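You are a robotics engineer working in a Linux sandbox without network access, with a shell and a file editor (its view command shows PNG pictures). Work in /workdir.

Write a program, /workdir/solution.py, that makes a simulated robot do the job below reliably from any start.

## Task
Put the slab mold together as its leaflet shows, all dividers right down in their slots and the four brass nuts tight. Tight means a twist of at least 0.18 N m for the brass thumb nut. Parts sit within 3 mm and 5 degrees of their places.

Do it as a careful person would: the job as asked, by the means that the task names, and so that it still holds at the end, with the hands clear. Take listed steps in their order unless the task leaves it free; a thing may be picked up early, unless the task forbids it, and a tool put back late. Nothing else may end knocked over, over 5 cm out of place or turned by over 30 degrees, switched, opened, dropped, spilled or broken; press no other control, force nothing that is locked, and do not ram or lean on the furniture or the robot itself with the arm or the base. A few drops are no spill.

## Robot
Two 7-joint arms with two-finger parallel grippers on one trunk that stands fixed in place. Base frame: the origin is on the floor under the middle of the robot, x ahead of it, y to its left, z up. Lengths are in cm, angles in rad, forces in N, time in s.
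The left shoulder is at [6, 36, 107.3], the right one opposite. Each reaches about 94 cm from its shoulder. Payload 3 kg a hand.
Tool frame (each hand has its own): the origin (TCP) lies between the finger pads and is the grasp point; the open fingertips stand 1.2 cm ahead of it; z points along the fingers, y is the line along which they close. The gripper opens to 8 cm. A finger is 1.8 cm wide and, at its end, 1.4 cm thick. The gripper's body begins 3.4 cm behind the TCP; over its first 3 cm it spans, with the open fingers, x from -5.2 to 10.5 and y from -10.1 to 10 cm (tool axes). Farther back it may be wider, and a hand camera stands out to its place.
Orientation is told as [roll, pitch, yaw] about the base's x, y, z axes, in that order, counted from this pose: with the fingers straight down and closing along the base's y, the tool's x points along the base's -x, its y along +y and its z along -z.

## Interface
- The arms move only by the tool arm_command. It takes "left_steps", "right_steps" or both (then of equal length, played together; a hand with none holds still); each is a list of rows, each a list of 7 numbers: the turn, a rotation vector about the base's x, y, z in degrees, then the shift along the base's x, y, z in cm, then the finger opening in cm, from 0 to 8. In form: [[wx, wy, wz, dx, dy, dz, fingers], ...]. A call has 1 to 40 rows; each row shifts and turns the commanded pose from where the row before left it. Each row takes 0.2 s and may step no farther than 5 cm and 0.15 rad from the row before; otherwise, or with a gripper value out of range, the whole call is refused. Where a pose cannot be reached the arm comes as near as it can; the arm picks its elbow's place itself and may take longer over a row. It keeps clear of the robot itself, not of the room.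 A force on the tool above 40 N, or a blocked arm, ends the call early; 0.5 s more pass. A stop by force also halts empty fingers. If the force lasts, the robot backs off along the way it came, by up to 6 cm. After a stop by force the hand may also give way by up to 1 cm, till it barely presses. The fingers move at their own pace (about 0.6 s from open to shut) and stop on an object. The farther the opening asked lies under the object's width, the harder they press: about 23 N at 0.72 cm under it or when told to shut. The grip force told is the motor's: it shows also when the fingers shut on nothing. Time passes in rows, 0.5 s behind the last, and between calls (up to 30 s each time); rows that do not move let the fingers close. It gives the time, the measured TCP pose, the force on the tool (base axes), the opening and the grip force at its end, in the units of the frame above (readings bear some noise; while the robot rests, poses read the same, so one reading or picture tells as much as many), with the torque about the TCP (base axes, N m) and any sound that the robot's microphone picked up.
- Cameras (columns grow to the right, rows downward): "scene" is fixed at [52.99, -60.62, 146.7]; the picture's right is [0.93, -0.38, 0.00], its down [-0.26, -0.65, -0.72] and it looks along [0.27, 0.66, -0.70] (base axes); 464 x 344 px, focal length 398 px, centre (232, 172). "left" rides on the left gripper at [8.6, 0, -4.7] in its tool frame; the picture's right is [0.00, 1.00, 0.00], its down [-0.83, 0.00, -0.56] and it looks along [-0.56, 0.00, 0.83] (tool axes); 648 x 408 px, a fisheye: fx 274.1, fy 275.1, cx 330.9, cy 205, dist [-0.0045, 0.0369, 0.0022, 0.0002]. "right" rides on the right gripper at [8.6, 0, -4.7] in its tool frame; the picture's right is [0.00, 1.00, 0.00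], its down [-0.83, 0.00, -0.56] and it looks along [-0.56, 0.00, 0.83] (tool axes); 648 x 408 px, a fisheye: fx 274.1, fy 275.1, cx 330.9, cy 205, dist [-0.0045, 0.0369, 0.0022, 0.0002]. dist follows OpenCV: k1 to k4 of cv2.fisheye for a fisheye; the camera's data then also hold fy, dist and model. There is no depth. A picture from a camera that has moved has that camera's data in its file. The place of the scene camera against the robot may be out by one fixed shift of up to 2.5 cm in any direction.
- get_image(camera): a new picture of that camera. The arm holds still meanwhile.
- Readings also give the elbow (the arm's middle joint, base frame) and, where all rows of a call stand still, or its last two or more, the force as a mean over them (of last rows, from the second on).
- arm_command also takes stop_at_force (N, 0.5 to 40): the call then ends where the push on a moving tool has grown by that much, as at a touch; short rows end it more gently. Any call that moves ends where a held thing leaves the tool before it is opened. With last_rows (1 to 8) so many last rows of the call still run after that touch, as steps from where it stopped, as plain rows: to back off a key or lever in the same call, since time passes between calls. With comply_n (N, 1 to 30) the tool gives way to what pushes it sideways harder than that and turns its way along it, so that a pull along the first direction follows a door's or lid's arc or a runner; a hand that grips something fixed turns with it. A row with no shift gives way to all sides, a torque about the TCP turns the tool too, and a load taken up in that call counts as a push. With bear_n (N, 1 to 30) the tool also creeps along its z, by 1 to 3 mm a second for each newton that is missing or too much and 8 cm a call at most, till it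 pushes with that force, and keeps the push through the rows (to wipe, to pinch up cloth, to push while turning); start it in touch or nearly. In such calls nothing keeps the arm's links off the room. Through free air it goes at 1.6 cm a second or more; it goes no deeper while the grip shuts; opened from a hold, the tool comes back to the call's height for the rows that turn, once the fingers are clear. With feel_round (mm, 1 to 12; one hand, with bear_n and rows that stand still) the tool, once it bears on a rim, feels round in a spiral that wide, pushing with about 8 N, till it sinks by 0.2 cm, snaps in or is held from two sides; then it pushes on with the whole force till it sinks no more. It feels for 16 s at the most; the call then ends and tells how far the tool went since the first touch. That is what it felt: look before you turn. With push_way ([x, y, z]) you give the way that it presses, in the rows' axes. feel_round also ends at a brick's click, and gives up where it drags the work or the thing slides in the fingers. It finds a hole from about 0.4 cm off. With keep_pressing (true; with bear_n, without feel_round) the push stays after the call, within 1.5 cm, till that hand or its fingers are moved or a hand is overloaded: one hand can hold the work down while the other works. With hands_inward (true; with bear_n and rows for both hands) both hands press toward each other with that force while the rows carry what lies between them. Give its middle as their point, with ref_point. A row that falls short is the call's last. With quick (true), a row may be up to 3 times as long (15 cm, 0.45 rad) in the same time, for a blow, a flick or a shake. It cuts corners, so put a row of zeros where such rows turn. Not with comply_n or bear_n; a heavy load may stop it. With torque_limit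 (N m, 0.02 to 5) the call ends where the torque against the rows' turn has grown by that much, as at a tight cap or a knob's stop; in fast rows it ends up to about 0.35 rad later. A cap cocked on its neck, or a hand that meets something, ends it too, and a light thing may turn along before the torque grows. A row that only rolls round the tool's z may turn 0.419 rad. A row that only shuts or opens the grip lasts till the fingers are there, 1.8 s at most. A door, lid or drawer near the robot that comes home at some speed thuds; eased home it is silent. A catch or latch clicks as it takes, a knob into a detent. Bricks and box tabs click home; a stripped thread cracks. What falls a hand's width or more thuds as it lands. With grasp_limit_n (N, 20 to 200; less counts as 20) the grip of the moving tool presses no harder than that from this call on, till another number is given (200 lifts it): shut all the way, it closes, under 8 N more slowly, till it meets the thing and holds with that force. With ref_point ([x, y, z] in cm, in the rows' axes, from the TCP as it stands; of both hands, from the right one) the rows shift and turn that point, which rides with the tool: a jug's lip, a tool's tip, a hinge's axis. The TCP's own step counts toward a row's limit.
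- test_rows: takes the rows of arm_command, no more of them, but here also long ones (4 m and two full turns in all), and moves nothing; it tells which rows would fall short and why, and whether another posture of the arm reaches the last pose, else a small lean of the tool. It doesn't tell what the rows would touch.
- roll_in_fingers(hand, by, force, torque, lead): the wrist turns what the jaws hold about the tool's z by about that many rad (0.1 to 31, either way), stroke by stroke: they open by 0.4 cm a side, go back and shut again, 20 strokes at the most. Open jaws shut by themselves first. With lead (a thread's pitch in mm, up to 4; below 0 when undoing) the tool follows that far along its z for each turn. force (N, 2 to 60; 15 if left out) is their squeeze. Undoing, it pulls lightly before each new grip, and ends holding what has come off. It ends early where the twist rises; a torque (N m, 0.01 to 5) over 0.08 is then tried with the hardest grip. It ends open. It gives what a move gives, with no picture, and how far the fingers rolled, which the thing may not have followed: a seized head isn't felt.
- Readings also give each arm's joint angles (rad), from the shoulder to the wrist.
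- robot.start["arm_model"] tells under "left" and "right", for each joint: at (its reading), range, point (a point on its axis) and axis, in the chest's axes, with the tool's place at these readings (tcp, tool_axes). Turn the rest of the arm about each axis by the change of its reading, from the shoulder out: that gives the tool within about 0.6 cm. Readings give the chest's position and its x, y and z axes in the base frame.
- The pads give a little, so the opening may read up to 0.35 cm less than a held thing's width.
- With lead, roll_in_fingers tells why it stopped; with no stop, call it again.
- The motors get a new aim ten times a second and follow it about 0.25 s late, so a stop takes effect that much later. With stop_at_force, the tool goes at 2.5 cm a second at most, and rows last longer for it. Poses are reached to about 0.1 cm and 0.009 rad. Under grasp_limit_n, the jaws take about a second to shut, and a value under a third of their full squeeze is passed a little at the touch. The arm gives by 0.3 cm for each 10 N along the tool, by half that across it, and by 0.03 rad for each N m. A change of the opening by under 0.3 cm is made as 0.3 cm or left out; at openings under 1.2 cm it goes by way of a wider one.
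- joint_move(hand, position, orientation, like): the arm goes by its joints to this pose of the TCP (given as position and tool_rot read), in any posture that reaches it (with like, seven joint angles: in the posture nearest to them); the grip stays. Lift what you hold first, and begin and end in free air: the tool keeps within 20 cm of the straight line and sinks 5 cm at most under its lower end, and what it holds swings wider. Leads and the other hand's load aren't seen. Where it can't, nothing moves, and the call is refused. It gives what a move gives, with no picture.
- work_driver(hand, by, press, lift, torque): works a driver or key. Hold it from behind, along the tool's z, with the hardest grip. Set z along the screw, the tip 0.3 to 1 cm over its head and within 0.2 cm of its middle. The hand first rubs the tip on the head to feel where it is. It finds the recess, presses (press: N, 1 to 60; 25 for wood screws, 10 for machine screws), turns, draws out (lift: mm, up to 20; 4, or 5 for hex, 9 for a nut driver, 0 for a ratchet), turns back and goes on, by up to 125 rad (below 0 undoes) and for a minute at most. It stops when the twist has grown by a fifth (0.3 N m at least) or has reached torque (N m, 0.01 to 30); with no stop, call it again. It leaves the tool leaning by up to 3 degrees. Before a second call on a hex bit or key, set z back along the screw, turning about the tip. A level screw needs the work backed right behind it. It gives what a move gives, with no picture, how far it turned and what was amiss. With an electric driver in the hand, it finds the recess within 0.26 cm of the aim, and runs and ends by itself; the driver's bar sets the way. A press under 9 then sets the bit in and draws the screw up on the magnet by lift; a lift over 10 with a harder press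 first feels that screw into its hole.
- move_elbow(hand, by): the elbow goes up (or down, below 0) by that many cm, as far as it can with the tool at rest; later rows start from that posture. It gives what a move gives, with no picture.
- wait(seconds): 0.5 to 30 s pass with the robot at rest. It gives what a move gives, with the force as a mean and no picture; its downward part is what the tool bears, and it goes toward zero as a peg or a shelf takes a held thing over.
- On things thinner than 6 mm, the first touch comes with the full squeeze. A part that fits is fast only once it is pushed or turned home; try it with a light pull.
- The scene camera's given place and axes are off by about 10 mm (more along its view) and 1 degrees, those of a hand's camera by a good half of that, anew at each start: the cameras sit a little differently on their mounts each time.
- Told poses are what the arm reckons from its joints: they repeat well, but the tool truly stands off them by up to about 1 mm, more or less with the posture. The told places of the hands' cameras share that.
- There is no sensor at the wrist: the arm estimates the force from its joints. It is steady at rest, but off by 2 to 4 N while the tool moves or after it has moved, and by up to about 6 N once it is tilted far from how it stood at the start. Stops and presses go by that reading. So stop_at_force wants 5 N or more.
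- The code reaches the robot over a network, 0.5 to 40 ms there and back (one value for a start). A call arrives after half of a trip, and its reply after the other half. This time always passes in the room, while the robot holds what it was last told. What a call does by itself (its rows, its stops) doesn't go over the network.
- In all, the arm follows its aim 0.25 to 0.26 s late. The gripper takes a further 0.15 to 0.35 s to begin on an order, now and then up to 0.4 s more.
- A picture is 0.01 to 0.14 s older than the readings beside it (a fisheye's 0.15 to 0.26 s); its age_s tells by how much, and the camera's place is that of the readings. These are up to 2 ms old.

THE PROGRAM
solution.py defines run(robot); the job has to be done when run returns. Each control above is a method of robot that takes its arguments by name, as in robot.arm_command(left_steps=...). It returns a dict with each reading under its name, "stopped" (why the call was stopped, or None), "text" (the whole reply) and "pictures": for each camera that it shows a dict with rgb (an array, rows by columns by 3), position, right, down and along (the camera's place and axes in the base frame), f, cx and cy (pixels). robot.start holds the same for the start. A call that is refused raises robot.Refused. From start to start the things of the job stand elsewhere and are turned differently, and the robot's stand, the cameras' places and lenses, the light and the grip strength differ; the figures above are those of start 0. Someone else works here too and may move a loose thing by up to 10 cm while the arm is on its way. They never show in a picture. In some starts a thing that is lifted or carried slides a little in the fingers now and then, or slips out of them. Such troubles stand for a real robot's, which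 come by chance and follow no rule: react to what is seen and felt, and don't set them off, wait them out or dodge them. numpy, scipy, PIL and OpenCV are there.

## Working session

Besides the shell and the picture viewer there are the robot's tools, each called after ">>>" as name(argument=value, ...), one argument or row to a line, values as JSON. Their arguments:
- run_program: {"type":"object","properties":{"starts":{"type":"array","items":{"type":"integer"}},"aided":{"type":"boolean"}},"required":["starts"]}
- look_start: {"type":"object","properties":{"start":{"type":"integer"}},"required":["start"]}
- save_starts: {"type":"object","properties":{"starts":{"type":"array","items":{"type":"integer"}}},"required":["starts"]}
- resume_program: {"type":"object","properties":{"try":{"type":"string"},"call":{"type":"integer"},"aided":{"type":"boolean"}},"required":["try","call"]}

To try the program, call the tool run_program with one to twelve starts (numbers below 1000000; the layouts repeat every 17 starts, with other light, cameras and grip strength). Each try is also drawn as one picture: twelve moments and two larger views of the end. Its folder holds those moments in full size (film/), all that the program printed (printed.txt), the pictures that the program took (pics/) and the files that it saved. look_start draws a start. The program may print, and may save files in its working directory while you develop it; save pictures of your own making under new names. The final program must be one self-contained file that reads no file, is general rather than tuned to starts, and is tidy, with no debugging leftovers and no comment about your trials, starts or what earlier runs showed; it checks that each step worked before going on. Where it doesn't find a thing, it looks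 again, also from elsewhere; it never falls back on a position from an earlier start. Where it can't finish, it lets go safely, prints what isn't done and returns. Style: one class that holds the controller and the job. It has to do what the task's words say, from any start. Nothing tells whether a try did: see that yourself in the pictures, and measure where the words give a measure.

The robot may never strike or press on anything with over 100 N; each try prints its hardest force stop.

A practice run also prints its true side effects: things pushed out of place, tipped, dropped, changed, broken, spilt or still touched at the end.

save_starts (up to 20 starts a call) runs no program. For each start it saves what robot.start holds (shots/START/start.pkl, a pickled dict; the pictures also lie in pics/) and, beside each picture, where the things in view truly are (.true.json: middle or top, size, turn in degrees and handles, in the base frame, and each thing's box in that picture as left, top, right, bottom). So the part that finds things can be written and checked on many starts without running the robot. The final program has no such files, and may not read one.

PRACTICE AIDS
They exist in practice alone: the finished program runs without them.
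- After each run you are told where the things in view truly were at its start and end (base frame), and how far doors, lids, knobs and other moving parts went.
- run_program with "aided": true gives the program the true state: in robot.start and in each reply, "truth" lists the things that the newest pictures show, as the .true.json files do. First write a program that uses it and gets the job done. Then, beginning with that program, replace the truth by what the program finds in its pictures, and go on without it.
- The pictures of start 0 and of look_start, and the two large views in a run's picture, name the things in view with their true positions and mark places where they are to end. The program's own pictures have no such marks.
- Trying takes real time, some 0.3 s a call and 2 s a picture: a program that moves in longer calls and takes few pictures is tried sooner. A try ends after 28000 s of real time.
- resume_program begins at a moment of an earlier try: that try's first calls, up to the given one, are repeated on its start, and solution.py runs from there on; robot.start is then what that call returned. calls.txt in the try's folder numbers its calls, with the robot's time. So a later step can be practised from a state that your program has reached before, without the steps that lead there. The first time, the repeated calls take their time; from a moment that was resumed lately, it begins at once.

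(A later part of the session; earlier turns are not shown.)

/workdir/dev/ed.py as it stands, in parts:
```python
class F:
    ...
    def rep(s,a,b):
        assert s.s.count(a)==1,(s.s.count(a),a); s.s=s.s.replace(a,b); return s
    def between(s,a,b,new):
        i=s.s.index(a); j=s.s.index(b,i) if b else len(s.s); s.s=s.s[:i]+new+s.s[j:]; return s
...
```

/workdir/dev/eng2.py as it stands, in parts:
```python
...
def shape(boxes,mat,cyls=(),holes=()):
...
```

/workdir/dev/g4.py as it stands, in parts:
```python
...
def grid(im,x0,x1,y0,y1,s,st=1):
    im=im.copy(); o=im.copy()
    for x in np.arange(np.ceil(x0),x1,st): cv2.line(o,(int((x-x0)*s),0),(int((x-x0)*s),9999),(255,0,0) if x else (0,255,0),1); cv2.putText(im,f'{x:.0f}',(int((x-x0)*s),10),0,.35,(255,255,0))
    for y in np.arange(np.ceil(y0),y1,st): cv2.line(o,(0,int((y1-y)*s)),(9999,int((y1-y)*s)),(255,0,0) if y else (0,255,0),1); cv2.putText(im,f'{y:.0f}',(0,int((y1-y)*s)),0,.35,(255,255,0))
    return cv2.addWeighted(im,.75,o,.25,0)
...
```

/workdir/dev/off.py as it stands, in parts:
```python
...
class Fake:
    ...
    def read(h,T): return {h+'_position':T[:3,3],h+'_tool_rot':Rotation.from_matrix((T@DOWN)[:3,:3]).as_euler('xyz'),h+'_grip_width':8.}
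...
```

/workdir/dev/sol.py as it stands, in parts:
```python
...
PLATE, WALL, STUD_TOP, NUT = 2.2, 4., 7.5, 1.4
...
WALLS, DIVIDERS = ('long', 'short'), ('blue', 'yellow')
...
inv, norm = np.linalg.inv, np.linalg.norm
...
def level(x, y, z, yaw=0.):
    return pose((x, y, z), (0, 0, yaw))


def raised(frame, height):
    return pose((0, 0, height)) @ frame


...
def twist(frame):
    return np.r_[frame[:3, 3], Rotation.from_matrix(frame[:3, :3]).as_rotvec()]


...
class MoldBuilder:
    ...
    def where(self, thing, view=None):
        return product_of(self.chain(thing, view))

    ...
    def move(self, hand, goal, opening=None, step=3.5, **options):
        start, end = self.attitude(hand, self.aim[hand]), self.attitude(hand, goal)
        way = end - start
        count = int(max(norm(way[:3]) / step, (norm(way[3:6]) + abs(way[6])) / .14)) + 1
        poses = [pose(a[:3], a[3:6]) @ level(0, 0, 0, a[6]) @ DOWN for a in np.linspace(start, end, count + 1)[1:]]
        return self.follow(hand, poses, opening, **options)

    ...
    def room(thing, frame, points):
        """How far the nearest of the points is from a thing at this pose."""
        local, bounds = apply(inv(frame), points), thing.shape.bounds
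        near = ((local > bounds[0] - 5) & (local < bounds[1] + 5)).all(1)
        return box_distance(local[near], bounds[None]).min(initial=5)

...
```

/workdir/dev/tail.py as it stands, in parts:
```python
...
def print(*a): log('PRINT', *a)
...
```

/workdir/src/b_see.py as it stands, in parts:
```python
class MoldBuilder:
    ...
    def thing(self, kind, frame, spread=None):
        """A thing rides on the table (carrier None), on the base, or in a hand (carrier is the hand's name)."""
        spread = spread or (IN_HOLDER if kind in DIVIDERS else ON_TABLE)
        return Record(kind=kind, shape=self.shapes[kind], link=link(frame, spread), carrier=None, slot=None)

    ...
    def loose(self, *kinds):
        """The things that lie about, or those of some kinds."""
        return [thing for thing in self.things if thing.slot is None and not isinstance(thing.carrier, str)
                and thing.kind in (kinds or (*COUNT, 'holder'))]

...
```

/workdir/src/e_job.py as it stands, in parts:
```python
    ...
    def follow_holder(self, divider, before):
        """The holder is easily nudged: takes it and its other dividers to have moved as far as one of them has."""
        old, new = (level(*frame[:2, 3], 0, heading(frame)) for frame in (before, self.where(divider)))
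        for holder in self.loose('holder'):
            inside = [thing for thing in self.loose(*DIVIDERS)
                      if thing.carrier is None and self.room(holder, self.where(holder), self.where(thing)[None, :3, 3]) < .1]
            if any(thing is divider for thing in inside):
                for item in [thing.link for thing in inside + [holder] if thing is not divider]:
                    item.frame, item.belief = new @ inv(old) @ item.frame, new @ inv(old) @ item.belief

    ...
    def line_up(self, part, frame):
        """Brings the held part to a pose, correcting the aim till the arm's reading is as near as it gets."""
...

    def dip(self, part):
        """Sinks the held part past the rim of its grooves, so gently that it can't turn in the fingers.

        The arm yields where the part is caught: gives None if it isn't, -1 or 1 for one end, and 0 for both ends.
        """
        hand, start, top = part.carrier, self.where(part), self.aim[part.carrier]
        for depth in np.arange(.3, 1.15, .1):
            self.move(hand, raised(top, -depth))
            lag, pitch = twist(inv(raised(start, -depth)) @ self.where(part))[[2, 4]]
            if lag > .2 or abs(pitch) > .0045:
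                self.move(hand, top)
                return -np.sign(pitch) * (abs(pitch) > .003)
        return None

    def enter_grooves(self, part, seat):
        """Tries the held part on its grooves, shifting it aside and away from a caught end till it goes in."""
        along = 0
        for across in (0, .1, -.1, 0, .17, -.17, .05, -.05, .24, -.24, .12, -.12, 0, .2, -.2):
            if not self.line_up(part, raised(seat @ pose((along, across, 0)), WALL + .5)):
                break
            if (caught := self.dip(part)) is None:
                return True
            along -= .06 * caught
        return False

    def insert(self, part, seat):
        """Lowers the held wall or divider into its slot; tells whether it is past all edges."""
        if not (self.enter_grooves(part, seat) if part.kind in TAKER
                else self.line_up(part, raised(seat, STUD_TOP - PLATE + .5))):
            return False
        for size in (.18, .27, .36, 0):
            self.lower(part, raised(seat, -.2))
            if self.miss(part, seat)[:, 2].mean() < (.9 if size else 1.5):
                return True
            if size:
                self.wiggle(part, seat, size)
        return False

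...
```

```bash
cd /workdir && grep -n "DIP\|SCAN\|INSERT\|PRESS\|STEP" runs/023_start74/log.txt | cut -c1-170 | head -150; cat /tmp/x1.py
```

```text
1:423 0s === STEP 6 long divider 2
12:459 670s SCAN blue [0.02 -0.03 0.02 0.02]
13:465 675s   DIP -1.0 7/0 4/0 6/-1 12/3 15/7 4/-2
15:476 684s SCAN blue [0.01 0.08 0.01 0.13]
16:482 688s   DIP -1.0 4/1 -2/0 -3/0 -1/1 5/5 -2/-1
18:511 715s SCAN blue [-0.06 -0.15 -0.06 -0.10]
19:516 719s   DIP -1.0 0/0 9/0 15/3 18/8 0/0
21:533 733s SCAN blue [0.03 0.23 0.03 0.15]
22:538 737s   DIP -1.0 2/0 1/0 6/4 14/5 4/1
24:557 753s SCAN blue [0.02 -0.23 0.02 -0.17]
25:561 756s   DIP -1.0 1/1 8/4 16/6 5/-1
27:590 782s SCAN blue [0.04 0.32 0.04 0.33]
28:595 785s   DIP -1.0 0/0 2/0 8/4 13/9 -8/-1
30:600 790s SCAN blue [0.01 -0.31 0.01 -0.30]
31:604 792s   DIP -1.0 -6/0 -3/2 4/6 1/0
33:617 804s SCAN blue [0.04 0.01 0.04 0.02]
34:622 807s   DIP -1.0 -1/0 -1/0 5/4 11/7 -9/-2
36:637 820s SCAN blue [0.13 0.01 0.13 0.02]
37:644 825s   DIP -1.0 2/0 0/0 1/0 4/4 11/4 13/6 -6/-1
39:659 838s SCAN blue [-0.08 0.00 -0.08 0.02]
40:664 842s   DIP -1.0 4/0 1/0 7/4 17/6 3/-3
42:669 846s SCAN blue [0.20 0.02 0.20 0.03]
43:678 852s   DIP None 3/0 1/0 -1/0 9/0 8/0 5/0 4/0 0/0 0/0
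45:695 868s SCAN blue [-0.19 -0.05 -0.19 -0.00]
46:701 872s   DIP 0.0 2/0 0/0 6/2 17/0 26/0 2/-11
48:714 883s SCAN blue [0.34 -0.01 0.34 0.03]
49:723 890s   DIP None -8/0 -10/0 -9/0 0/0 -1/0 -3/2 -5/2 -9/2 -7/2
51:746 910s SCAN blue [-0.33 0.01 -0.33 -0.04]
52:751 913s   DIP -1.0 1/0 0/0 3/2 9/6 -8/0
54:771 930s   DIP -1.0 5/0 0/0 6/2 12/6 3/0
56:792 947s   DIP -1.0 -3/0 -5/0 -6/0 0/0 9/2 16/5 0/0
58:805 958s   DIP -1.0 -1/0 -1/1 -1/1 5/5 -3/0
60:823 972s   DIP -1.0 -1/0 -6/0 -6/0 -8/0 -4/1 4/4 7/7 -8/-2
62:835 982s   DIP 1.0 15/-9 -3/0
64:847 992s   DIP -0.0 6/0 5/0 11/-4 17/-2 23/2 5/-7
66:862 1004s   DIP -1.0 3/-1 -1/-1 10/-1 8/-1 15/2 23/6 7/-3
68:893 1030s   DIP 0.0 -1/0 -2/0 -5/0 1/3 13/0 21/0 4/-7
70:914 1048s   DIP 1.0 -4/0 -6/0 -7/0 7/-5 -10/-9
72:927 1059s   DIP -1.0 -7/0 -9/0 -2/1 4/5 -4/-1
74:946 1075s   DIP -1.0 -3/0 -4/0 -4/0 1/2 9/4 15/8 -7/-1
76:977 1101s   DIP -1.0 -4/0 -7/0 -6/2 0/6 -11/1
78:992 1113s   DIP None -5/0 -6/0 -7/0 4/0 0/0 2/3 -1/0 -3/0 -4/0
80:993 1117s INSERT blue True 0 [0.28 0.06 0.15 0.28 -0.00 0.31]
82:998 1127s PRESS blue True 0.12 F [1.5, -0.2, 2.4]
84:1002 1130s === STEP 7 cross divider 1
95:1038 1174s SCAN yellow [-0.00 0.03 -0.00 -0.04]
96:1047 1180s   DIP None -1/0 -3/0 -4/0 -5/0 7/0 6/0 6/0 2/0 2/0
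98:1062 1193s SCAN yellow [0.04 0.06 0.04 0.12]
99:1071 1200s   DIP None 4/0 3/0 4/0 3/0 -1/0 2/0 12/0 5/0 6/0
101:1090 1216s SCAN yellow [-0.01 -0.10 -0.01 -0.06]
102:1099 1223s   DIP None 1/0 -3/0 3/0 11/0 -1/-2 9/-2 14/1 12/2 14/2
104:1102 1226s SCAN yellow [0.00 0.19 0.00 0.18]
105:1111 1233s   DIP None 2/0 -1/0 4/0 10/-1 -6/0 1/0 -1/0 -3/0 -3/0
107:1120 1241s SCAN yellow [-0.02 -0.19 -0.02 -0.20]
108:1125 1244s   DIP 0.0 3/-2 4/-2 13/0 23/0 2/0
110:1130 1249s SCAN yellow [-0.00 0.29 -0.00 0.28]
111:1136 1253s   DIP 1.0 -6/0 -7/0 -1/-2 6/-2 13/-5 -7/0
113:1139 1256s SCAN yellow [0.02 -0.31 0.02 -0.32]
114:1145 1260s   DIP -1.0 0/0 2/0 10/4 20/4 28/4 -1/0
116:1148 1263s SCAN yellow [0.02 -0.01 0.02 -0.02]
117:1157 1269s   DIP None 3/0 2/0 7/2 13/2 -3/0 1/0 -4/0 -3/0 8/0
119:1180 1289s SCAN yellow [0.05 -0.04 0.05 -0.05]
120:1189 1296s   DIP None 1/0 0/0 -2/0 -2/0 -3/0 -4/0 7/0 3/0 0/0
122:1196 1302s SCAN yellow [-0.08 -0.01 -0.08 -0.02]
123:1205 1308s   DIP None -3/0 -1/0 -4/0 7/0 6/0 6/0 4/0 -1/0 2/0
125:1210 1312s SCAN yellow [0.18 -0.01 0.18 -0.02]
126:1217 1318s   DIP 1.0 1/0 0/0 1/0 7/-1 18/0 23/-3 -5/-1
128:1228 1327s SCAN yellow [-0.20 -0.01 -0.20 -0.02]
129:1237 1334s   DIP None -1/0 -4/0 -6/0 -7/0 -7/0 -8/0 -8/0 -8/0 -10/0
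131:1254 1348s SCAN yellow [0.28 0.04 0.28 0.04]
132:1261 1354s   DIP 0.0 -3/0 -4/0 -1/0 7/-1 13/-3 23/-1 -10/-1
134:1266 1358s SCAN yellow [-0.30 -0.03 -0.30 -0.03]
135:1273 1363s   DIP -1.0 4/0 -1/0 1/0 11/0 15/4 21/8 2/0
137:1287 1375s   DIP -1.0 -2/0 -6/8 2/8
139:1298 1383s   DIP None -1/0 -2/0 -1/-1 -1/0 -3/0 -4/0 -6/0 -6/0 -7/-1
141:1299 1387s INSERT yellow True 0 [0.03 0.19 0.09 0.03 0.17 0.06]
143:1304 1397s PRESS yellow True 0.11 F [1.3, -1.0, 2.6]
145:1308 1400s === STEP 8 cross divider 2
_eg = MoldBuilder.enter_grooves
def scan(m, part, seat):
    if not getattr(m, '_scanned', set()) >= {part.kind}:
        m._scanned = getattr(m, '_scanned', set()) | {part.kind}
        for x, y in [(0, 0), (0, .1), (0, -.1), (0, .2), (0, -.2), (0, .3), (0, -.3), (0, 0), (.1, 0), (-.1, 0), (.2, 0), (-.2, 0), (.3, 0), (-.3, 0)]:
            m.line_up(part, raised(seat @ pose((x, y, 0)), WALL + .5)); top = m.aim[part.carrier]
            log('SCAN', part.kind, fm(m.miss(part, seat)[:, :2])); m.dip(part); m.move(part.carrier, top)
    return _eg(m, part, seat)
MoldBuilder.enter_grooves = scan
```

```bash
cd /workdir && export OMP_NUM_THREADS=1 && cat > /tmp/peck.py <<'E'
import numpy as np
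from scipy import ndimage
rng=np.random.default_rng(0)
def world(err,x,a,b,win=(.09,.11)):
    n=rng.normal(0,.025,3)
    fits=[(e*(x+n[0]-err[0])<win[0]) and abs(y+k-t)<win[1] for e,y,k,t in ((-1,a,n[1],err[1]),(1,b,n[2],err[2]))]
    if rng.random()<.1: return rng.choice([-1,1])
    if all(fits): return None
    if rng.random()<.2: return 0
    if not any(fits): return rng.choice([-1,0,1])
    return -1 if not fits[0] else 1
def old(err):
    along=0
    for k,across in enumerate((0, .1, -.1, 0, .17, -.17, .05, -.05, .24, -.24, .12, -.12, 0, .2, -.2)):
        c=world(err,along,across,across)
        if c is None: return k+1
        along-=.06*c
    return 99
def new(err,soft=.3,both=.4,size=5,w=(.08,.1),pw=3):
    along,first,second=grid=np.mgrid[-.48:.49:.04,-.36:.37:.04,-.36:.37:.04]
    chance=(1+(along/.25)**2+((first+second)/.35)**2+((first-second)/.25)**2)**-pw
    for k in range(25):
        x,a,b=grid.reshape(3,-1)[:,ndimage.uniform_filter(chance,size,mode='constant').argmax()]
        c=world(err,x,a,b)
        if c is None: return k+1
        fits={e:(e*(x-along)<w[0]+.001)&(abs(y-t)<w[1]) for e,y,t in ((-1,a,first),(1,b,second))}
        chance[fits[1]&fits[-1]]*=both
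        chance[fits[c] if c else fits[1]&fits[-1]]*=soft
    return 99
cases={'0':(0,0,0),'x.27':(.27,0,0),'x.35y.1':(.35,.1,.1),'y.2':(0,.2,.2),'yaw':(0,.15,-.1),'x.2y.2':(.2,.2,.15),'y.28':(.05,.28,.25),'one':(0,.22,0)}
for name,f in (('old',old),('new',new),('soft.15',lambda e:new(e,.15)),('soft.5',lambda e:new(e,.5,.3)),('pw2',lambda e:new(e,pw=2)),('pw2s.2',lambda e:new(e,.2,.5,pw=2))):
    out=[]
    for k,e in cases.items():
        r=np.array([f(np.array(e)) for _ in range(100)]); out.append('%s %.1f/%d%%'%(k,np.mean(np.minimum(r,25)),100*np.mean(r>20)))
    print(name,*out,sep=' | ')
E
python /tmp/peck.py
```

```text
old | 0 1.4/0% | x.27 11.4/22% | x.35y.1 18.8/56% | y.2 6.3/6% | yaw 23.2/91% | x.2y.2 13.4/23% | y.28 13.1/28% | one 19.2/71%
new | 0 1.9/2% | x.27 9.5/9% | x.35y.1 15.7/25% | y.2 9.9/8% | yaw 10.4/16% | x.2y.2 12.3/17% | y.28 15.1/23% | one 8.0/8%
soft.15 | 0 3.0/4% | x.27 8.7/19% | x.35y.1 17.9/44% | y.2 8.5/5% | yaw 11.4/20% | x.2y.2 11.3/11% | y.28 13.8/22% | one 6.7/6%
soft.5 | 0 1.3/1% | x.27 8.8/7% | x.35y.1 18.4/41% | y.2 11.4/13% | yaw 10.5/12% | x.2y.2 12.6/16% | y.28 17.5/38% | one 7.6/9%
pw2 | 0 2.7/5% | x.27 7.6/16% | x.35y.1 15.7/32% | y.2 10.3/14% | yaw 11.1/13% | x.2y.2 13.2/19% | y.28 13.2/22% | one 8.6/16%
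pw2s.2 | 0 2.2/2% | x.27 8.4/17% | x.35y.1 17.5/45% | y.2 8.7/7% | yaw 11.2/15% | x.2y.2 10.9/10% | y.28 12.4/15% | one 8.5/11%
```

```bash
cd /workdir && export OMP_NUM_THREADS=1 && cat >> /tmp/peck.py <<'E'
E
python - <<'E'
src=open('/tmp/peck.py').read()
exec(src[:src.index('for name,f in')])
def new2(err,free=.08,soft=.3,size=5,w=(.09,.1),pw=3):
    along,first,second=grid=np.mgrid[-.48:.49:.04,-.36:.37:.04,-.36:.37:.04]
    chance=(1+(along/.25)**2+((first+second)/.35)**2+((first-second)/.25)**2)**-pw
    for k in range(25):
        x,a,b=grid.reshape(3,-1)[:,ndimage.uniform_filter(chance,size,mode='constant').argmax()]
        c=world(err,x,a,b)
        if c is None: return k+1
        A,B=((e*(x-along)>w[0])|(abs(y-t)>w[1]) for e,y,t in ((-1,a,first),(1,b,second)))
        chance*=np.where(A|B,soft**abs(1*B-A-c),free)
    return 99
for name,f in (('n2',new2),('free.15',lambda e:new2(e,.15)),('free.2s.4',lambda e:new2(e,.2,.4)),('pw2',lambda e:new2(e,.15,pw=2)),('s3',lambda e:new2(e,.15,size=3)),('w',lambda e:new2(e,.15,size=3,w=(.06,.07))),('wpw2',lambda e:new2(e,.1,size=3,w=(.06,.07),pw=2))):
    out=[]
    for k,e in cases.items():
        r=np.array([f(np.array(e)) for _ in range(150)]); out.append('%s %.1f/%d%%'%(k,np.mean(np.minimum(r,25)),100*np.mean(r>20)))
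    print(name,*out,sep=' | ')
E
```

```text
n2 | 0 1.2/0% | x.27 6.0/5% | x.35y.1 13.3/16% | y.2 7.9/4% | yaw 7.3/3% | x.2y.2 10.6/11% | y.28 13.4/15% | one 6.3/4%
free.15 | 0 1.4/0% | x.27 7.4/2% | x.35y.1 14.2/16% | y.2 8.0/3% | yaw 6.0/3% | x.2y.2 10.7/7% | y.28 14.5/19% | one 6.3/4%
free.2s.4 | 0 1.3/0% | x.27 6.1/2% | x.35y.1 13.7/14% | y.2 9.0/3% | yaw 7.1/2% | x.2y.2 10.9/6% | y.28 15.3/24% | one 6.6/0%
pw2 | 0 1.4/0% | x.27 6.8/7% | x.35y.1 13.5/22% | y.2 7.8/1% | yaw 7.9/5% | x.2y.2 10.4/6% | y.28 11.7/11% | one 6.0/2%
s3 | 0 1.4/0% | x.27 8.0/2% | x.35y.1 12.3/12% | y.2 7.9/0% | yaw 7.1/1% | x.2y.2 11.4/10% | y.28 14.4/25% | one 7.4/4%
w | 0 1.4/0% | x.27 9.5/8% | x.35y.1 17.4/40% | y.2 10.0/4% | yaw 6.7/0% | x.2y.2 13.5/19% | y.28 19.2/48% | one 8.4/3%
wpw2 | 0 1.1/0% | x.27 9.7/8% | x.35y.1 16.0/26% | y.2 10.0/9% | yaw 7.2/0% | x.2y.2 12.9/14% | y.28 16.0/25% | one 7.0/1%
```

```bash
cd /workdir && export OMP_NUM_THREADS=1 && python - <<'E'
import sys; sys.path.insert(0,'dev')
from ed import F
with F('src/e_job.py') as f:
    f.between('    def dip(self, part):','    def insert(self, part, seat):','''    def dip(self, part):
        """Sinks the held part past the rim of its grooves, so gently that it can't turn in the fingers.

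        The arm yields where the part is caught: gives None if it isn't, -1 or 1 for one end, and 0 for both ends.
        """
        hand, top = part.carrier, self.aim[part.carrier]
        self.move(hand, raised(top, -.25))
        start = raised(self.where(part), .25)
        for depth in np.arange(.4, 1.15, .1):
            self.move(hand, raised(top, -depth))
            lag, pitch = twist(inv(raised(start, -depth)) @ self.where(part))[[2, 4]]
            if lag > .2 or abs(pitch) > .0045:
                self.move(hand, top)
                return -np.sign(pitch) * (abs(pitch) > .003)
        return None

    def enter_grooves(self, part, seat):
        """Tries the held part on its grooves till it goes in, each time where the tries so far make them likeliest.

        The places weighed are shifts along the part, and across it at its first and at its second end.
        """
        along, first, second = places = np.mgrid[-.48:.49:.04, -.36:.37:.04, -.36:.37:.04]
        chance = (1 + (along / .25) ** 2 + ((first + second) / .35) ** 2 + ((first - second) / .25) ** 2) ** -3
        for _ in range(24):
            x, a, b = places.reshape(3, -1)[:, ndimage.uniform_filter(chance, 5, mode='constant').argmax()]
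            if not self.line_up(part, seat @ level(x, (a + b) / 2, WALL + .5, (b - a) / np.ptp(part.shape.bounds[:, 0]))):
                break
            if (caught := self.dip(part)) is None:
                return True
            at_first = (along - x > .09) | (abs(first - a) > .1)
            at_second = (x - along > .09) | (abs(second - b) > .1)
            chance *= np.where(at_first | at_second, .35 ** abs(caught + at_first - at_second), .12)
        return False

''')
    f.rep('''            inside = [thing for thing in self.loose(*DIVIDERS)
                      if thing.carrier is None and self.room(holder, self.where(holder), self.where(thing)[None, :3, 3]) < .1]
''','''            inside = [thing for thing in self.loose(*DIVIDERS) if thing.carrier is None
                      and self.room(holder, self.where(holder), self.where(thing)[None, :3, 3]) < .1]
''')
    f.rep('''            if not self.line_up(part, seat @ level(x, (a + b) / 2, WALL + .5, (b - a) / np.ptp(part.shape.bounds[:, 0]))):
''','''            turn = (b - a) / np.ptp(part.shape.bounds[:, 0])
            if not self.line_up(part, seat @ level(x, (a + b) / 2, WALL + .5, turn)):
''')
E
grep -n "def insert" -B3 src/e_job.py | head; awk 'length>120{print FILENAME": "FNR}' src/*.py; cat dev/ed.py; cat src/b_see.py
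```

```text
333-            chance *= np.where(at_first | at_second, .35 ** abs(caught + at_first - at_second), .12)
334-        return False
335-
336:    def insert(self, part, seat):
class F:
    def __init__(s,p): s.p='/workdir/'+p; s.s=open(s.p).read()
    def rep(s,a,b):
        assert s.s.count(a)==1,(s.s.count(a),a); s.s=s.s.replace(a,b); return s
    def between(s,a,b,new):
        i=s.s.index(a); j=s.s.index(b,i) if b else len(s.s); s.s=s.s[:i]+new+s.s[j:]; return s
    def __enter__(s): return s
    def __exit__(s,t,*a):
        if t is None: open(s.p,'w').write(s.s)
class MoldBuilder:
    """The controller and the job."""

    def __init__(self, robot):
        self.robot, self.reading = robot, robot.start
        self.shapes, self.things = mold_shapes(), []
        self.base = self.home = self.work_place = None
        self.table, self.ground, self.random = 74., None, np.random.default_rng(0)
        self.clutter = self.scenery = np.zeros((0, 3))
        chest = np.array(self.reading['chest position'])
        self.shoulder = {hand: chest + robot.start['arm_model'][hand]['point'][0] for hand in SIDE}
        self.aim = {hand: self.tool_pose(hand) for hand in SIDE}
        self.opening = {hand: 8. for hand in SIDE}
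        self.parked, self.sweeps, self.failed_picks, self.tried_places = set(), 0, [], []
        self.balance = {hand: np.ones(3, np.float32) for hand in SIDE}
        self.lens, self.mount = {}, {}
        for hand in SIDE:
            shot = robot.start['pictures'][hand]
            self.mount[hand] = link(inv(self.aim[hand]) @ told_camera(shot))
            self.lens[hand] = Record(centre=np.array([shot['cx'], shot['cy']]), dist=np.array(shot['dist']),
                                     focal=np.array([shot['f'], shot['fy']]), size=np.array(shot['rgb'].shape[1::-1]))

    # ------------------------------------------------------------------ things and their poses

    def tool_pose(self, hand):
        turn = Rotation.from_euler('xyz', self.reading[hand + '_tool_rot']).as_rotvec()
        return pose(self.reading[hand + '_position'], turn) @ DOWN

    def thing(self, kind, frame, spread=None):
        """A thing rides on the table (carrier None), on the base, or in a hand (carrier is the hand's name)."""
        spread = spread or (IN_HOLDER if kind in DIVIDERS else ON_TABLE)
        return Record(kind=kind, shape=self.shapes[kind], link=link(frame, spread), carrier=None, slot=None)

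    def rest(self, part, carrier, frame, spread):
        part.carrier = carrier
        part.link = link(frame if carrier is None else inv(self.where(carrier)) @ frame, spread)

    def forget(self, *things):
        self.things = [other for other in self.things if all(other is not thing for thing in things)]

    def fitted(self, *kinds):
        """The parts in the mold, or those of some kinds."""
        return [thing for thing in self.things if thing.slot is not None and thing.kind in (kinds or COUNT)]

    def loose(self, *kinds):
        """The things that lie about, or those of some kinds."""
        return [thing for thing in self.things if thing.slot is None and not isinstance(thing.carrier, str)
                and thing.kind in (kinds or (*COUNT, 'holder'))]

    def load(self, hand):
        """The part in a hand, if there is one."""
        return next((thing for thing in self.things if thing.carrier == hand), None)

    @staticmethod
    def in_hand(part):
        """A held part's pose in the tool's frame."""
        return part.link.frame @ part.grasp.frame

    def chain(self, thing, view=None):
        if thing.carrier is None:
            return [thing.link]
        if thing.carrier is self.base:
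            return [self.base.link, thing.link]
        return [view.arms[thing.carrier] if view else link(self.tool_pose(thing.carrier)), thing.link, thing.grasp]

    def where(self, thing, view=None):
        return product_of(self.chain(thing, view))

    def camera_chain(self, view):
        return [view.arms[view.hand], self.mount[view.hand]]

    def camera(self, view):
        return product_of(self.camera_chain(view))

    def scene(self, view, things):
        """The things, and after them both grippers, as they stood for this picture."""
        return ([(thing.shape, self.where(thing, view)) for thing in things]
                + [(view.grippers[hand], view.arms[hand].frame) for hand in SIDE])

    # ------------------------------------------------------------------ pictures

    def look(self, hand, spread=None):
        """A picture by a hand at rest. With a spread, fits may take the arm to be so far off its reading."""
        self.reading = self.robot.wait(seconds=.6)
        shot = self.robot.get_image(camera=hand)['pictures'][hand]
        view = Record(hand=hand, lens=self.lens[hand], arms={}, grippers={})
        for other in SIDE:
            boxes = gripper_boxes(self.reading[other + '_grip_width'], .15)
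            boxes = np.delete(boxes, (3, 4), 0) if other == hand else boxes
            view.arms[other] = link(self.tool_pose(other))
            view.grippers[other] = Record(material=HAND, boxes=boxes, posts=(), holes=(),
                                          bounds=np.array([boxes[:, 0].min(0), boxes[:, 1].max(0)]))
        view.arms[hand] = link(told_camera(shot) @ inv(self.mount[hand].belief), spread)
        self.balance_colours(view, np.float32(shot['rgb']))
        view.rgb, view.balance = shot['rgb'], self.balance[hand]
        view.classes = colour_classes(view.rgb * view.balance)
        return view

    def visible(self, view, points, things=()):
        """The pixels of points, and whether each is in the picture and hidden by neither a thing nor a gripper."""
        camera = self.camera(view)
        pixels = project(view.lens, apply(inv(camera), points))
        seen = in_picture(view.lens, pixels)
        ways = points[seen] - camera[:3, 3]
        distance = norm(ways, axis=1)
        seen[seen] = cast(camera[:3, 3], ways / distance[:, None], self.scene(view, things), 0)[0] > distance - .06
        return pixels, seen

    def balance_colours(self, view, raw):
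        """Sets the camera's colour gains so that the bare table takes on its usual colour."""
        points = np.array(list(product(np.arange(59., 95), np.arange(-27., 44), [self.table])))
        pixels, seen = self.visible(view, points, self.things)
        column, row = pixels[seen].round().astype(int).T
        log = np.log(raw[row, column] + 4)
        log = log[(np.ptp(log, axis=1) < .25) & (log.mean(1) > 3.8)]
        if len(log) > 40:
            usual = np.percentile(log, 40, axis=0)
            for _ in range(3):
                usual = np.median(log[np.argsort(np.ptp(log - usual, axis=1) + .3 * abs((log - usual).mean(1)))
                                      [:len(log) // 2]], 0)
            self.balance[view.hand] = np.float32(TOP_COLOUR[TABLE] / (np.exp(usual) - 4))

    # ------------------------------------------------------------------ fitting edges

    def expected_edges(self, view, scene, index, spacing):
        """The points on one shape's edges that should show in the picture, with the colour step across each."""
        (shape, frame), camera = scene[index], self.camera(view)
        eye, local = camera[:3, 3], inv(camera) @ frame
        points, tangents = [shape.points], [shape.tangents]
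        for x, y, radius, foot, top, _ in shape.posts:
            away, z = inv(local)[:2, 3] - (x, y), np.arange(foot + .075, top, .15)
            for side in (-1, 1) if norm(away) > 1.05 * radius else ():
                angle = np.arctan2(away[1], away[0]) + side * np.arccos(radius / norm(away))
                points.append(np.c_[x + radius * np.cos(angle) + 0 * z, y + radius * np.sin(angle) + 0 * z, z])
                tangents.append(np.tile((0, 0, 1.), (len(z), 1)))
        points, tangents = np.vstack(points), np.vstack(tangents)
        outward = np.vstack([shape.outward, 0 * points[len(shape.points):]])
        pixels = project(view.lens, apply(local, points))
        along = (project(view.lens, apply(local, points + .1 * SPACING * tangents)) - pixels) * 10
        keep = in_picture(view.lens, pixels) & (np.arange(len(points)) * .618034 % 1 < norm(along, axis=1) / spacing)
        ways = apply(frame, points[keep]) - eye
        distance = norm(ways, axis=1)
        keep[keep] = cast(eye, ways / distance[:, None], scene, self.table)[0] > distance - .06
        points, tangents, outward, pixels, along = (a[keep] for a in (points, tangents, outward, pixels, along))
        along /= norm(along, axis=1, keepdims=True)
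        across = along[:, ::-1] * (1, -1)
        probes = pixels[:, None] + across[:, None] * np.array([-1.6, -.4, .4, 1.6, -3, 3])[:, None]
        rays = rays_of(view.lens, probes).reshape(-1, 3) @ camera[:3, :3].T
        _, met, material, normals = cast(eye, rays, scene, self.table)
        upward, grazing = normals[:, 2:].clip(0, 1), (abs((normals * rays).sum(1)) < .12) & (met >= 0)
        colour = tone(TOP_COLOUR[material] * upward + SIDE_COLOUR[material] * (1 - upward)).reshape(-1, 6, 3)
        met, material, grazing = (a.reshape(-1, 6) for a in (met, material, grazing))
        step = colour[:, 2] - colour[:, 1]
        size = norm(step, axis=1)
        uneven = norm(colour[:, 0] - colour[:, 1], axis=1) + norm(colour[:, 3] - colour[:, 2], axis=1)
        keep = ((size > .2) & (uneven < .35 * size) & (material != HAND).all(1) & (met[:, 1:3] == index).any(1)
                & ~grazing[:, 1:3].any(1))
        aside = np.cross(tangents, points - inv(local)[:3, 3])
        aside /= norm(aside, axis=1, keepdims=True)
        jut = (aside * outward).sum(1, keepdims=True)
        points = (points - shape.rounding * aside * np.where(abs(jut) > 1, jut - np.sign(jut), .29 * jut))[keep]
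        return Record(points=points, pixels=project(view.lens, apply(local, points)), along=along[keep],
                      across=across[keep], step=step[keep], crosswise=abs(tangents[keep, 1]) > .999)

    @staticmethod
    def measure_edges(view, edges, search):
        """Finds each expected edge within so many pixels; sets where it was found and how much that counts."""
        shifts, rows = np.arange(-search - 2, search + 2.01, .5), np.arange(len(edges.pixels))
        spots = (edges.pixels[:, None, None] + edges.across[:, None, None] * shifts[:, None, None]
                 + edges.along[:, None, None] * np.array([[-.8], [.8]])).reshape(len(rows), -1, 2)
        profile = cv2.remap(np.float32(view.rgb), np.float32(spots), None, cv2.INTER_CUBIC) * view.balance
        profile = profile.reshape(len(rows), -1, 2, 3).mean(2)
        way = edges.step - .9 * edges.step.mean(1, keepdims=True)
        way /= norm(way, axis=1, keepdims=True)
        size = (edges.step * way).sum(1, keepdims=True)
        slope = 2 * ndimage.gaussian_filter1d((tone(profile) * way[:, None]).sum(2), 1.3, order=1)
        peaks = slope * (slope == ndimage.maximum_filter1d(slope, 3)) * (abs(shifts) <= search)
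        best = (np.minimum(peaks, .25 * size) * np.exp(-.5 * (shifts / search) ** 2)).argmax(1).clip(3, len(shifts) - 4)
        edges.weight = ramp(peaks[rows, best] - np.maximum(.018, .04 * size[:, 0]), 0, .03)
        light = ndimage.gaussian_filter1d((profile.clip(0) / 255) ** 2.2, 1.3, axis=1, order=1)
        slope = (light * light[rows, best][:, None]).sum(2)
        for _ in range(2):
            best = best - 1 + np.argmax([slope[rows, best + k] for k in (-1, 0, 1)], 0)
        before, peak, after = (slope[rows, best + k] for k in (-1, 0, 1))
        shift = shifts[best] + .25 * ((before - after) / np.minimum(before - 2 * peak + after, -1e-14)).clip(-1, 1)
        edges.found = edges.pixels + edges.across * shift[:, None]

    def edge_equations(self, edges, columns):
        """Sets the edges' misses in pixels and gives their derivatives by the links that have columns."""
        view, chain = edges.view, self.chain(edges.thing, edges.view)
        to_camera, world = inv(self.camera(view)), apply(product_of(chain), edges.points)
        pixels = project(view.lens, apply(to_camera, world[:, None] + np.r_[[[0, 0, 0]], np.eye(3) * 1e-3]))
        edges.miss = ((edges.found - pixels[:, 0]) * edges.across).sum(1)
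        gradient = ((pixels[:, 1:] - pixels[:, :1]) * edges.across[:, None]).sum(2) * 1e3
        edges.normals = gradient / norm(gradient, axis=1, keepdims=True)
        slopes = np.zeros((len(world), 6 * len(columns)))
        for sign, links in ((1, chain), (-1, self.camera_chain(view))):
            for k, item in enumerate(links):
                if id(item) in columns:
                    frame, first = product_of(links[:k + 1]), columns[id(item)]
                    local = gradient @ frame[:3, :3]
                    slopes[:, first:first + 6] += sign * np.c_[local, np.cross(apply(inv(frame), world), local)]
        if self.edge_on(edges.thing):
            slopes[np.ix_(~edges.crosswise, columns[id(edges.thing.link)] + np.array([0, 2, 4]))] = 0
        return slopes

    def fit(self, views, things, searches=(6, 3, 2)):
        """Fits the things' poses to the pictures, searching ever nearer; sets how well each one matches.

        A pose that is known much better than the width of a search is held fixed in it.
        """
        present = things + [other for other in self.things if all(other is not thing for thing in things)]
        links = [item for view in views for item in self.camera_chain(view)] + [thing.link for thing in things]
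        for search in searches:
            free = list({id(item): item for item in links
                         if item.spread is not None and 40 * max(item.spread[:3]) >= search}.values())
            columns, priors = {id(item): 6 * k for k, item in enumerate(free)}, [inv(item.belief) for item in free]
            stiffness = np.ravel([item.spread for item in free]) ** -2.
            measured = []
            for view in views:
                scene = self.scene(view, present)
                for index, thing in enumerate(things):
                    edges = self.expected_edges(view, scene, index, max(1.5, search / 2))
                    if len(edges.points):
                        edges.view, edges.thing = view, thing
                        self.measure_edges(view, edges, search)
                        measured.append(edges)
            for round_ in range(4):
                matrix = np.diag(stiffness)
                pull = -stiffness * np.ravel([twist(prior @ item.frame) for prior, item in zip(priors, free)])
                for edges in measured:
                    slopes = self.edge_equations(edges, columns)
                    weight = edges.weight / (1 + (edges.miss / max(.4, search / (2 + round_))) ** 2) / .36
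                    matrix += slopes.T @ (slopes * weight[:, None])
                    pull += slopes.T @ (weight * edges.miss)
                for item, change in zip(free, np.linalg.solve(matrix, pull).reshape(-1, 2, 3)):
                    item.frame = item.frame @ pose(*change)
        for thing in things:
            self.rate(thing, [edges for edges in measured if edges.thing is thing or edges.thing.carrier is thing])
            if thing.carrier is None:
                thing.link.belief = pose(np.r_[(thing.link.frame - thing.link.belief)[:2, 3], 0]) @ thing.link.belief
        return measured

    def measure(self, views, things, searches=(12, 6, 3, 2), reach=0):
        """Fits things to new pictures and tells whether the first matches; what doesn't match keeps its pose.

        With a reach, a first thing that doesn't match well is also tried from so many steps off to each side.
        """
        first, before = things[0], [(thing.link.frame, thing.link.belief) for thing in things]

        def trial(shift):
            for thing, poses in zip(things, before):
                thing.link.frame, thing.link.belief = poses
            first.link.frame, first.link.belief = (frame @ pose(.8 * np.array(shift)) for frame in before[0])
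            self.fit(views, things, searches)
            return first.match * (first.shown > 15) - .04 * norm(shift)

        shift = 0, 0, 0
        if trial(shift) < .7 and reach:
            trial(shift := max(product(range(-reach, reach + 1), range(-reach, reach + 1), [0]), key=trial))
        for thing, poses in zip(things, before):
            thing.matches = thing.shown > 15 and thing.match > (.5 if any(shift) or thing is self.base else .3)
            if not (thing.matches and first.matches):
                thing.link.frame, thing.link.belief = poses
        return first.matches

    def turned_round(self, part, view):
        """Whether a wall or nut that was just measured fits better the other way round; its pose is then corrected."""
        if part.kind in DIVIDERS or part.slot is not None:
            return False
        known, support = part.link, part.support
        part.link = link(known.frame @ reversal(part.kind), known.spread)
        self.fit([view], [part], (5, 3, 2))
        if part.support < support + 10:
            part.link = known
        return part.link is not known

    def rate(self, thing, measured):
        """Sets the number of a thing's edge points in view, and the number that match less those that don't.

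        Its match is the share that match of those that tell its place lengthwise, or crosswise if that is less.
        """
        good = np.concatenate([[]] + [(abs(edges.miss) < 1) & (edges.weight > .2) for edges in measured])
        normals = np.vstack([np.zeros((0, 3))] + [edges.normals for edges in measured])
        weights = (normals @ level(0, 0, 0, heading(self.where(thing)))[:3, :2]) ** 2
        thing.shown, thing.support = len(good), 2 * good.sum() - len(good)
        thing.match = min((good @ weights + 1) / (weights.sum(0) + 2))

    @staticmethod
    def edge_on(thing):
        """Whether a part is held by its faces, so that only its crosswise edges tell where it sits in their plane."""
        return isinstance(thing.carrier, str) and thing.kind != 'nut' and abs(thing.grasp.frame[1, 1]) > .9
```

```bash
cd /workdir && cat src/c_find.py
```

```text
    # ------------------------------------------------------------------ finding things

    def render(self, views):
        """Notes for each picture which material the known things and the grippers put at each pixel, and how far."""
        for view in views:
            camera, (width, height) = self.camera(view), view.lens.size
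            pixels = np.mgrid[:height:2, :width:2][::-1].transpose(1, 2, 0) + .5
            scene, rays = self.scene(view, self.things), rays_of(view.lens, pixels).reshape(-1, 3) @ camera[:3, :3].T
            depth, met, _, _ = cast(camera[:3, 3], rays, scene, self.table - 1)
            materials = np.uint8([shape.material for shape, _ in scene] + [TABLE])[met]
            view.known, view.depth = (chart.reshape(pixels.shape[:2]).repeat(2, 0).repeat(2, 1)
                                      for chart in (materials, np.float16(depth)))

    def evidence(self, views, material, heights, cell, area=AREA):
        """Points over the table, with how much they show a material that nothing explains, and how well they show."""
        axes = np.arange(*area[:2], cell), np.arange(*area[2:], cell), self.table + np.array(heights)
        points = np.stack(np.meshgrid(*axes, indexing='ij'), -1)
        total, count = np.zeros(points.shape[:3]), np.zeros(points.shape[:3])
        for view in views:
            camera, alike = self.camera(view), (YELLOW, BRASS) if material in (YELLOW, BRASS) else (material,)
            explained = view.known != TABLE if material == ANY else np.isin(view.known, (*alike, HAND))
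            explained = cv2.dilate(np.uint8(explained), np.ones((7, 7), np.uint8)) > 0
            distance = norm(points - camera[:3, 3], axis=-1)
            steep = (camera[2, 3] - points[..., 2]) / distance
            used = steep > .45
            pixels = project(view.lens, apply(inv(camera), points[used]))
            column, row = pixels.clip(0, view.lens.size - 1).round().astype(int).T
            shown = in_picture(view.lens, pixels) & ~explained[row, column] & (distance[used] < view.depth[row, column])
            total[used] += steep[used] ** 4 * shown * view.classes[material][row, column] / 255
            count[used] += steep[used] ** 4 * shown
        return Record(points=points, count=count, share=total / (count + .03),
                      vote=(2 * total - count) / (count + 1e-6))

    @staticmethod
    def footprints(chart, cell, length, width, rim):
        """The places (score, x, y, yaw) at which a rectangle stands out from its rim in a map, the best first."""
        half = int((np.hypot(length, width) / 2 + rim) / cell) + 2
        x, y = np.mgrid[-half:half + 1, -half:half + 1] * cell
        best, best_yaw = np.full(chart.shape, -1.), np.zeros(chart.shape)
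        for yaw in np.arange(0, np.pi, .04 if length > width else 4):
            along, across = x * np.cos(yaw) + y * np.sin(yaw), y * np.cos(yaw) - x * np.sin(yaw)
            beyond = np.maximum(abs(along) - length / 2, abs(across) - width / 2)
            inside, around = ramp(beyond, cell / 2, -cell / 2), (beyond > cell) & (beyond < rim + cell)
            ends = around & (abs(along) > length / 2) & (abs(across) < max(width / 2, cell))
            kernel = inside / inside.sum() - .6 * around / around.sum() - .15 * ends / ends.sum()
            score = cv2.filter2D(chart, -1, kernel, borderType=cv2.BORDER_CONSTANT)
            best_yaw[score > best], best = yaw, np.maximum(score, best)
        peaks = np.argwhere((best == ndimage.maximum_filter(best, int(2.5 / cell))) & (best > .25))
        return sorted(((best[i, j], AREA[0] + i * cell, AREA[2] + j * cell, best_yaw[i, j]) for i, j in peaks),
                      reverse=True)

    def nearest_views(self, views, frame, count=6):
        def cost(view):
            return norm((self.camera(view) - frame)[:3, 3]) + 100 * (not self.visible(view, frame[None, :3, 3])[1][0])
        return sorted(views, key=cost)[:count]

    def coloured(self, views, thing):
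        """The share of a thing's faces that show its colour."""
        others, low, high = [other for other in self.things if other is not thing], *thing.shape.bounds
        points = np.array(list(product(*[np.linspace(a, b, int((b - a) / .5) + 3)[1:-1] for a, b in zip(low, high)])))
        points = points[box_distance(points, thing.shape.boxes) < -.1] if len(thing.shape.boxes) else points
        shares = [1] * 3
        for view in views:
            pixels, seen = self.visible(view, apply(self.where(thing, view), points), others)
            column, row = pixels[seen].round().astype(int).T
            shares.extend(view.classes[thing.shape.material][row, column] / 255)
        return np.mean(shares)

    def overlaps(self, thing):
        """Whether the thing reaches well into the base or into a part that is already known."""
        points = apply(self.where(thing), thing.shape.bounds.mean(0) * (1, 1, .6) + np.outer(
            np.linspace(-.4, .4, 9), (np.ptp(thing.shape.bounds[:, 0]), 0, 0)))
        return any((box_distance(apply(inv(self.where(other)), points), other.shape.boxes if other.kind != 'nut'
                                 else other.shape.bounds[None]) < .1).mean() > .3
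                   for other in self.things if other.kind != 'holder')

    def missing(self):
        return [kind for kind, count in COUNT.items() if sum(thing.kind == kind for thing in self.things) < count]

    def base_places(self, views, material):
        """The poses at which something of the base's size stands, the likeliest first."""
        self.render(views)
        chart = self.evidence(views, material, [PLATE], .5).share[..., 0]
        return [level(x, y, self.table, yaw) for _, x, y, yaw in self.footprints(chart, .5, 26, 17.2, 2)]

    def calibrate(self, views):
        """Fits the base, the table's height and both cameras' mounts to the pictures; tells whether they match."""
        base = self.base
        views = [view for view in views if norm(self.camera(view)[:2, 3] - base.link.frame[:2, 3]) < 26]
        for mount in self.mount.values():
            mount.frame, mount.spread = mount.belief, (.6, .6, 1.5, .01, .01, .01)
        for height, searches in ((.01, (20, 14, 9)), (.5, (8, 5, 3, 2, 2))):
            base.link.spread = (1, 1, height, .001, .001, .1)
            self.fit(views, [base], searches)
        for mount in self.mount.values():
            mount.spread = None
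        if base.match > .55:
            self.table = base.link.frame[2, 3]
            base.link = link(level(*base.link.frame[:3, 3], heading(base.link.frame)), BASE_SPREAD)
        return base.match > .55

    def find_mold(self, views):
        """Measures the base with the parts in it, seeking it anew if it has been moved."""
        mold, known, before = [self.base] + self.fitted(), self.things, self.where(self.base)
        if self.measure(self.nearest_views(views, self.where(self.base)), mold):
            return
        self.things = []
        places, self.things = self.base_places(views, ANY), known
        for frame in places[:4]:
            turn = np.pi * (frame[:2, 0] @ before[:2, 0] < 0)
            self.rest(self.base, None, frame @ pose(turn=(0, 0, turn)), BASE_SPREAD)
            if self.measure(self.nearest_views(views, self.where(self.base)), mold, reach=1):
                return
        self.rest(self.base, None, before, BASE_SPREAD)

    def best_fit(self, guesses, views):
        """Fits rival guesses for one thing to the nearest pictures and gives the one that they bear out best."""
        views = self.nearest_views(views, self.where(guesses[0]))
        for guess in guesses:
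            self.fit(views, [guess], (8, 5, 3, 2))
        best = max(guesses, key=lambda guess: guess.support)
        best.colour = self.coloured(views, best)
        return best

    def confirm(self, views, things):
        """Fits things once more, and forgets those that the pictures don't bear out."""
        for thing in things:
            self.best_fit([thing], views)
        self.forget(*(thing for thing in things
                      if thing.match < (.4 if thing.kind in ('nut', 'holder') else .6)
                      or thing.colour < (.4 if thing.kind == 'holder' else .6)))

    def find_parts(self, views):
        """Adds the missing parts that these pictures show standing on the table or in the holder."""
        added = []
        for kind in self.missing():
            self.render(views)
            length, width, height = np.ptp(self.shapes[kind].bounds, axis=0)
            foot, top = HOLDER_FLOOR * (kind in DIVIDERS), min(height, WALL)
            chart = self.evidence(views, self.shapes[kind].material, foot + top * np.array([.5, .9]), .25).share.mean(2)
            size, fitted = (2.3, 2.3) if kind == 'nut' else (length, width), []
            for _, x, y, yaw in self.footprints(chart, .25, *size, 1.)[:25 if kind == 'nut' else 6]:
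                frame = level(x, y, self.table + foot, yaw)
                frames = [frame] if kind in DIVIDERS else [frame, frame @ reversal(kind)]
                guesses = [self.thing(kind, guess) for guess in frames]
                if not self.overlaps(guesses[0]):
                    fitted.append(self.best_fit(guesses, views))
            for part in sorted(fitted, key=lambda part: -part.match * part.colour):
                if kind in self.missing() and part.match > .25 and part.colour > .4 and not self.overlaps(part):
                    self.things.append(part)
                    added.append(part)
        self.find_holder(views, [part for part in added if part.kind in DIVIDERS])
        self.confirm(views, added)

    def find_holder(self, views, dividers):
        """The holder lies under the dividers that stand; it is tried with each of its slots at the first of them."""
        if dividers and not self.loose('holder'):
            under = level(*dividers[0].link.frame[:2, 3], self.table, heading(dividers[0].link.frame))
            guesses = [self.thing('holder', under @ pose((0, (k - 2.5) * HOLDER_PITCH, 0))) for k in range(6)]
            holder = self.best_fit(guesses, views)
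            if holder.colour > .4:
                self.things.append(holder)

    def patches(self, views, kind):
        """The places where most of a kind's colour shows unexplained; the ones clear of the scenery come first."""
        self.render(views)
        seen = self.evidence(views, self.shapes[kind].material, np.arange(.2, 10, .7), .7)
        chart = (ramp(seen.share, .5, .9) * ramp(seen.count, 0, .5)).max(2)
        chart = ndimage.gaussian_filter(chart, np.ptp(self.shapes[kind].bounds[:, 0]) / 5 + .5)
        places = []
        for i, j in np.argwhere((chart == ndimage.maximum_filter(chart, 7)) & (chart > .04)):
            place = seen.points[i, j, 0]
            apart = norm(self.scenery[:, :2] - place[:2], axis=1).min(initial=9) > 1.5
            places.append((-chart[i, j] * (1 if apart else .1) * (1 if place[0] < 98 else .1), place))
        return [place for _, place in sorted(places, key=itemgetter(0))]

    def outline_pose(self, views, shape, place):
        """The pose near a place at which a shape covers most of its colour and least else; a swarm seeks it."""
        views = self.nearest_views(views, pose(place), 9)
        size, middle = np.ptp(shape.bounds, axis=0), shape.bounds.mean(0)
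        self.render(views)
        area, cell = np.add.outer(place[:2], (.65 * size[0] + 3) * np.array([-1, 1])).ravel(), .15 + size[0] / 150
        votes = []
        for view in views:
            seen = self.evidence([view], shape.material, np.arange(-.1, 13, cell), cell, area)
            votes.append(np.float32(seen.vote))
        grid, votes = seen.points, np.stack(votes, -1)
        votes[:, :, 0] = votes[:, :, -1] = votes[:, [0, -1]] = votes[[0, -1]] = -1
        sights = np.array([self.camera(view)[:3, 3] - place for view in views])
        sights /= norm(sights, axis=1, keepdims=True)
        random, odds = self.random, np.exp(1.5 * np.float64(votes.sum(-1)).ravel())
        points = random.choice(shape.skin, 150) - middle
        centres = random.choice(grid.reshape(-1, 3), 3000, p=odds / odds.sum())
        turns = Rotation.from_quat(random.normal(size=(len(centres), 4)))
        for scale in np.geomspace(1, .04, 40):
            spots = points @ turns.as_matrix().transpose(0, 2, 1) + centres[:, None] - grid[0, 0, 0]
            cells = (spots / cell).round().astype(int).clip(0, np.array(grid.shape[:3]) - 1)
            score = (votes[tuple(cells.T)].mean(0) * (abs(sights @ turns.as_matrix()) @ (1 / size))).sum(1)
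            best = np.argsort(-score)[:len(centres) // 4].repeat(4)
            noise = scale * random.normal(size=(len(best), 6)) * (np.arange(len(best)) % 4 > 0)[:, None]
            centres = centres[best] + .8 * noise[:, :3]
            turns = turns[best] * Rotation.from_rotvec(noise[:, 3:] * (.7, 3 / size[0], 3 / size[0]))
        return pose(centres[0], turns[0].as_rotvec()) @ pose(-middle)

    def find_stray(self, views, kind, place):
        """Adds a part that lies anyhow near a place, trying it every way round; tells whether there is one."""
        shape, nut = self.shapes[kind], kind == 'nut'
        middle = pose((0, 0, min(WALL, shape.bounds[1, 2]) / 2))
        turns = [(k * np.pi / 2, 0, 0) for k in range(0, 4, 2 if kind in DIVIDERS else 1)]
        turns += [(0, np.pi / 2, 0), (0, -np.pi / 2, 0)] if nut else []
        changes = ([middle @ pose(turn=turn) @ inv(middle) for turn in turns],
                   [pose((x, 0, 0)) for x in np.arange(-3, 4) * shape.bounds[1, 0] / 14])
        for _ in range(2):
            frame = self.outline_pose(views, shape, place)
            for rivals in changes:
                part = self.best_fit([self.thing(kind, frame @ change, ANYHOW) for change in rivals], views)
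                frame = self.where(part)
            if part.match > .4 and part.colour > .6 and not self.overlaps(part):
                if kind in WALLS and frame[2, 2] < 0:
                    frame = frame @ pose((0, 0, WALL), (0, np.pi, 0))
                if nut:
                    frame = frame @ pose(turn=(0, 0, np.arctan2(-frame[2, 0], frame[2, 1])))
                spot = (inv(self.where(self.base)) @ frame @ middle)[:2, 3]
                self.rest(part, self.base if (abs(spot) < self.base.shape.bounds[1, :2]).all() else None, frame, ASTRAY)
                self.things.append(part)
                return True
        return False

    def map_table(self, views):
        """Notes the outline of the table's top, and the outside of everything else that stands on it as points."""
        self.render(views)
        if self.ground is None:
            seen = self.evidence(views, LIT, [0], 1.)
            lit = (seen.share > .5) & (seen.points[..., 0] < 92)
            patches = ndimage.label(ndimage.binary_opening(lit[..., 0]))[0]
            top = np.bincount(patches.ravel())[patches] * (patches > 0) > 60
            self.ground = cv2.convexHull(np.float32(seen.points[top][:, 0, :2]))
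        seen = self.evidence(views, ANY, (.7, 1.7, 2.7, 3.7, 4.7, 6, 8, 11, 14), 1.)
        filled = np.logical_and.accumulate(seen.share > .75, axis=2)
        self.clutter = seen.points[filled & ~ndimage.binary_erosion(filled)]

    def margin(self, thing, frame):
        """How far inside the table's edge a thing at this pose stands."""
        corners = apply(frame, list(product(*thing.shape.bounds.T)))
        return min(cv2.pointPolygonTest(self.ground, corner[:2].tolist(), True) for corner in corners)
```

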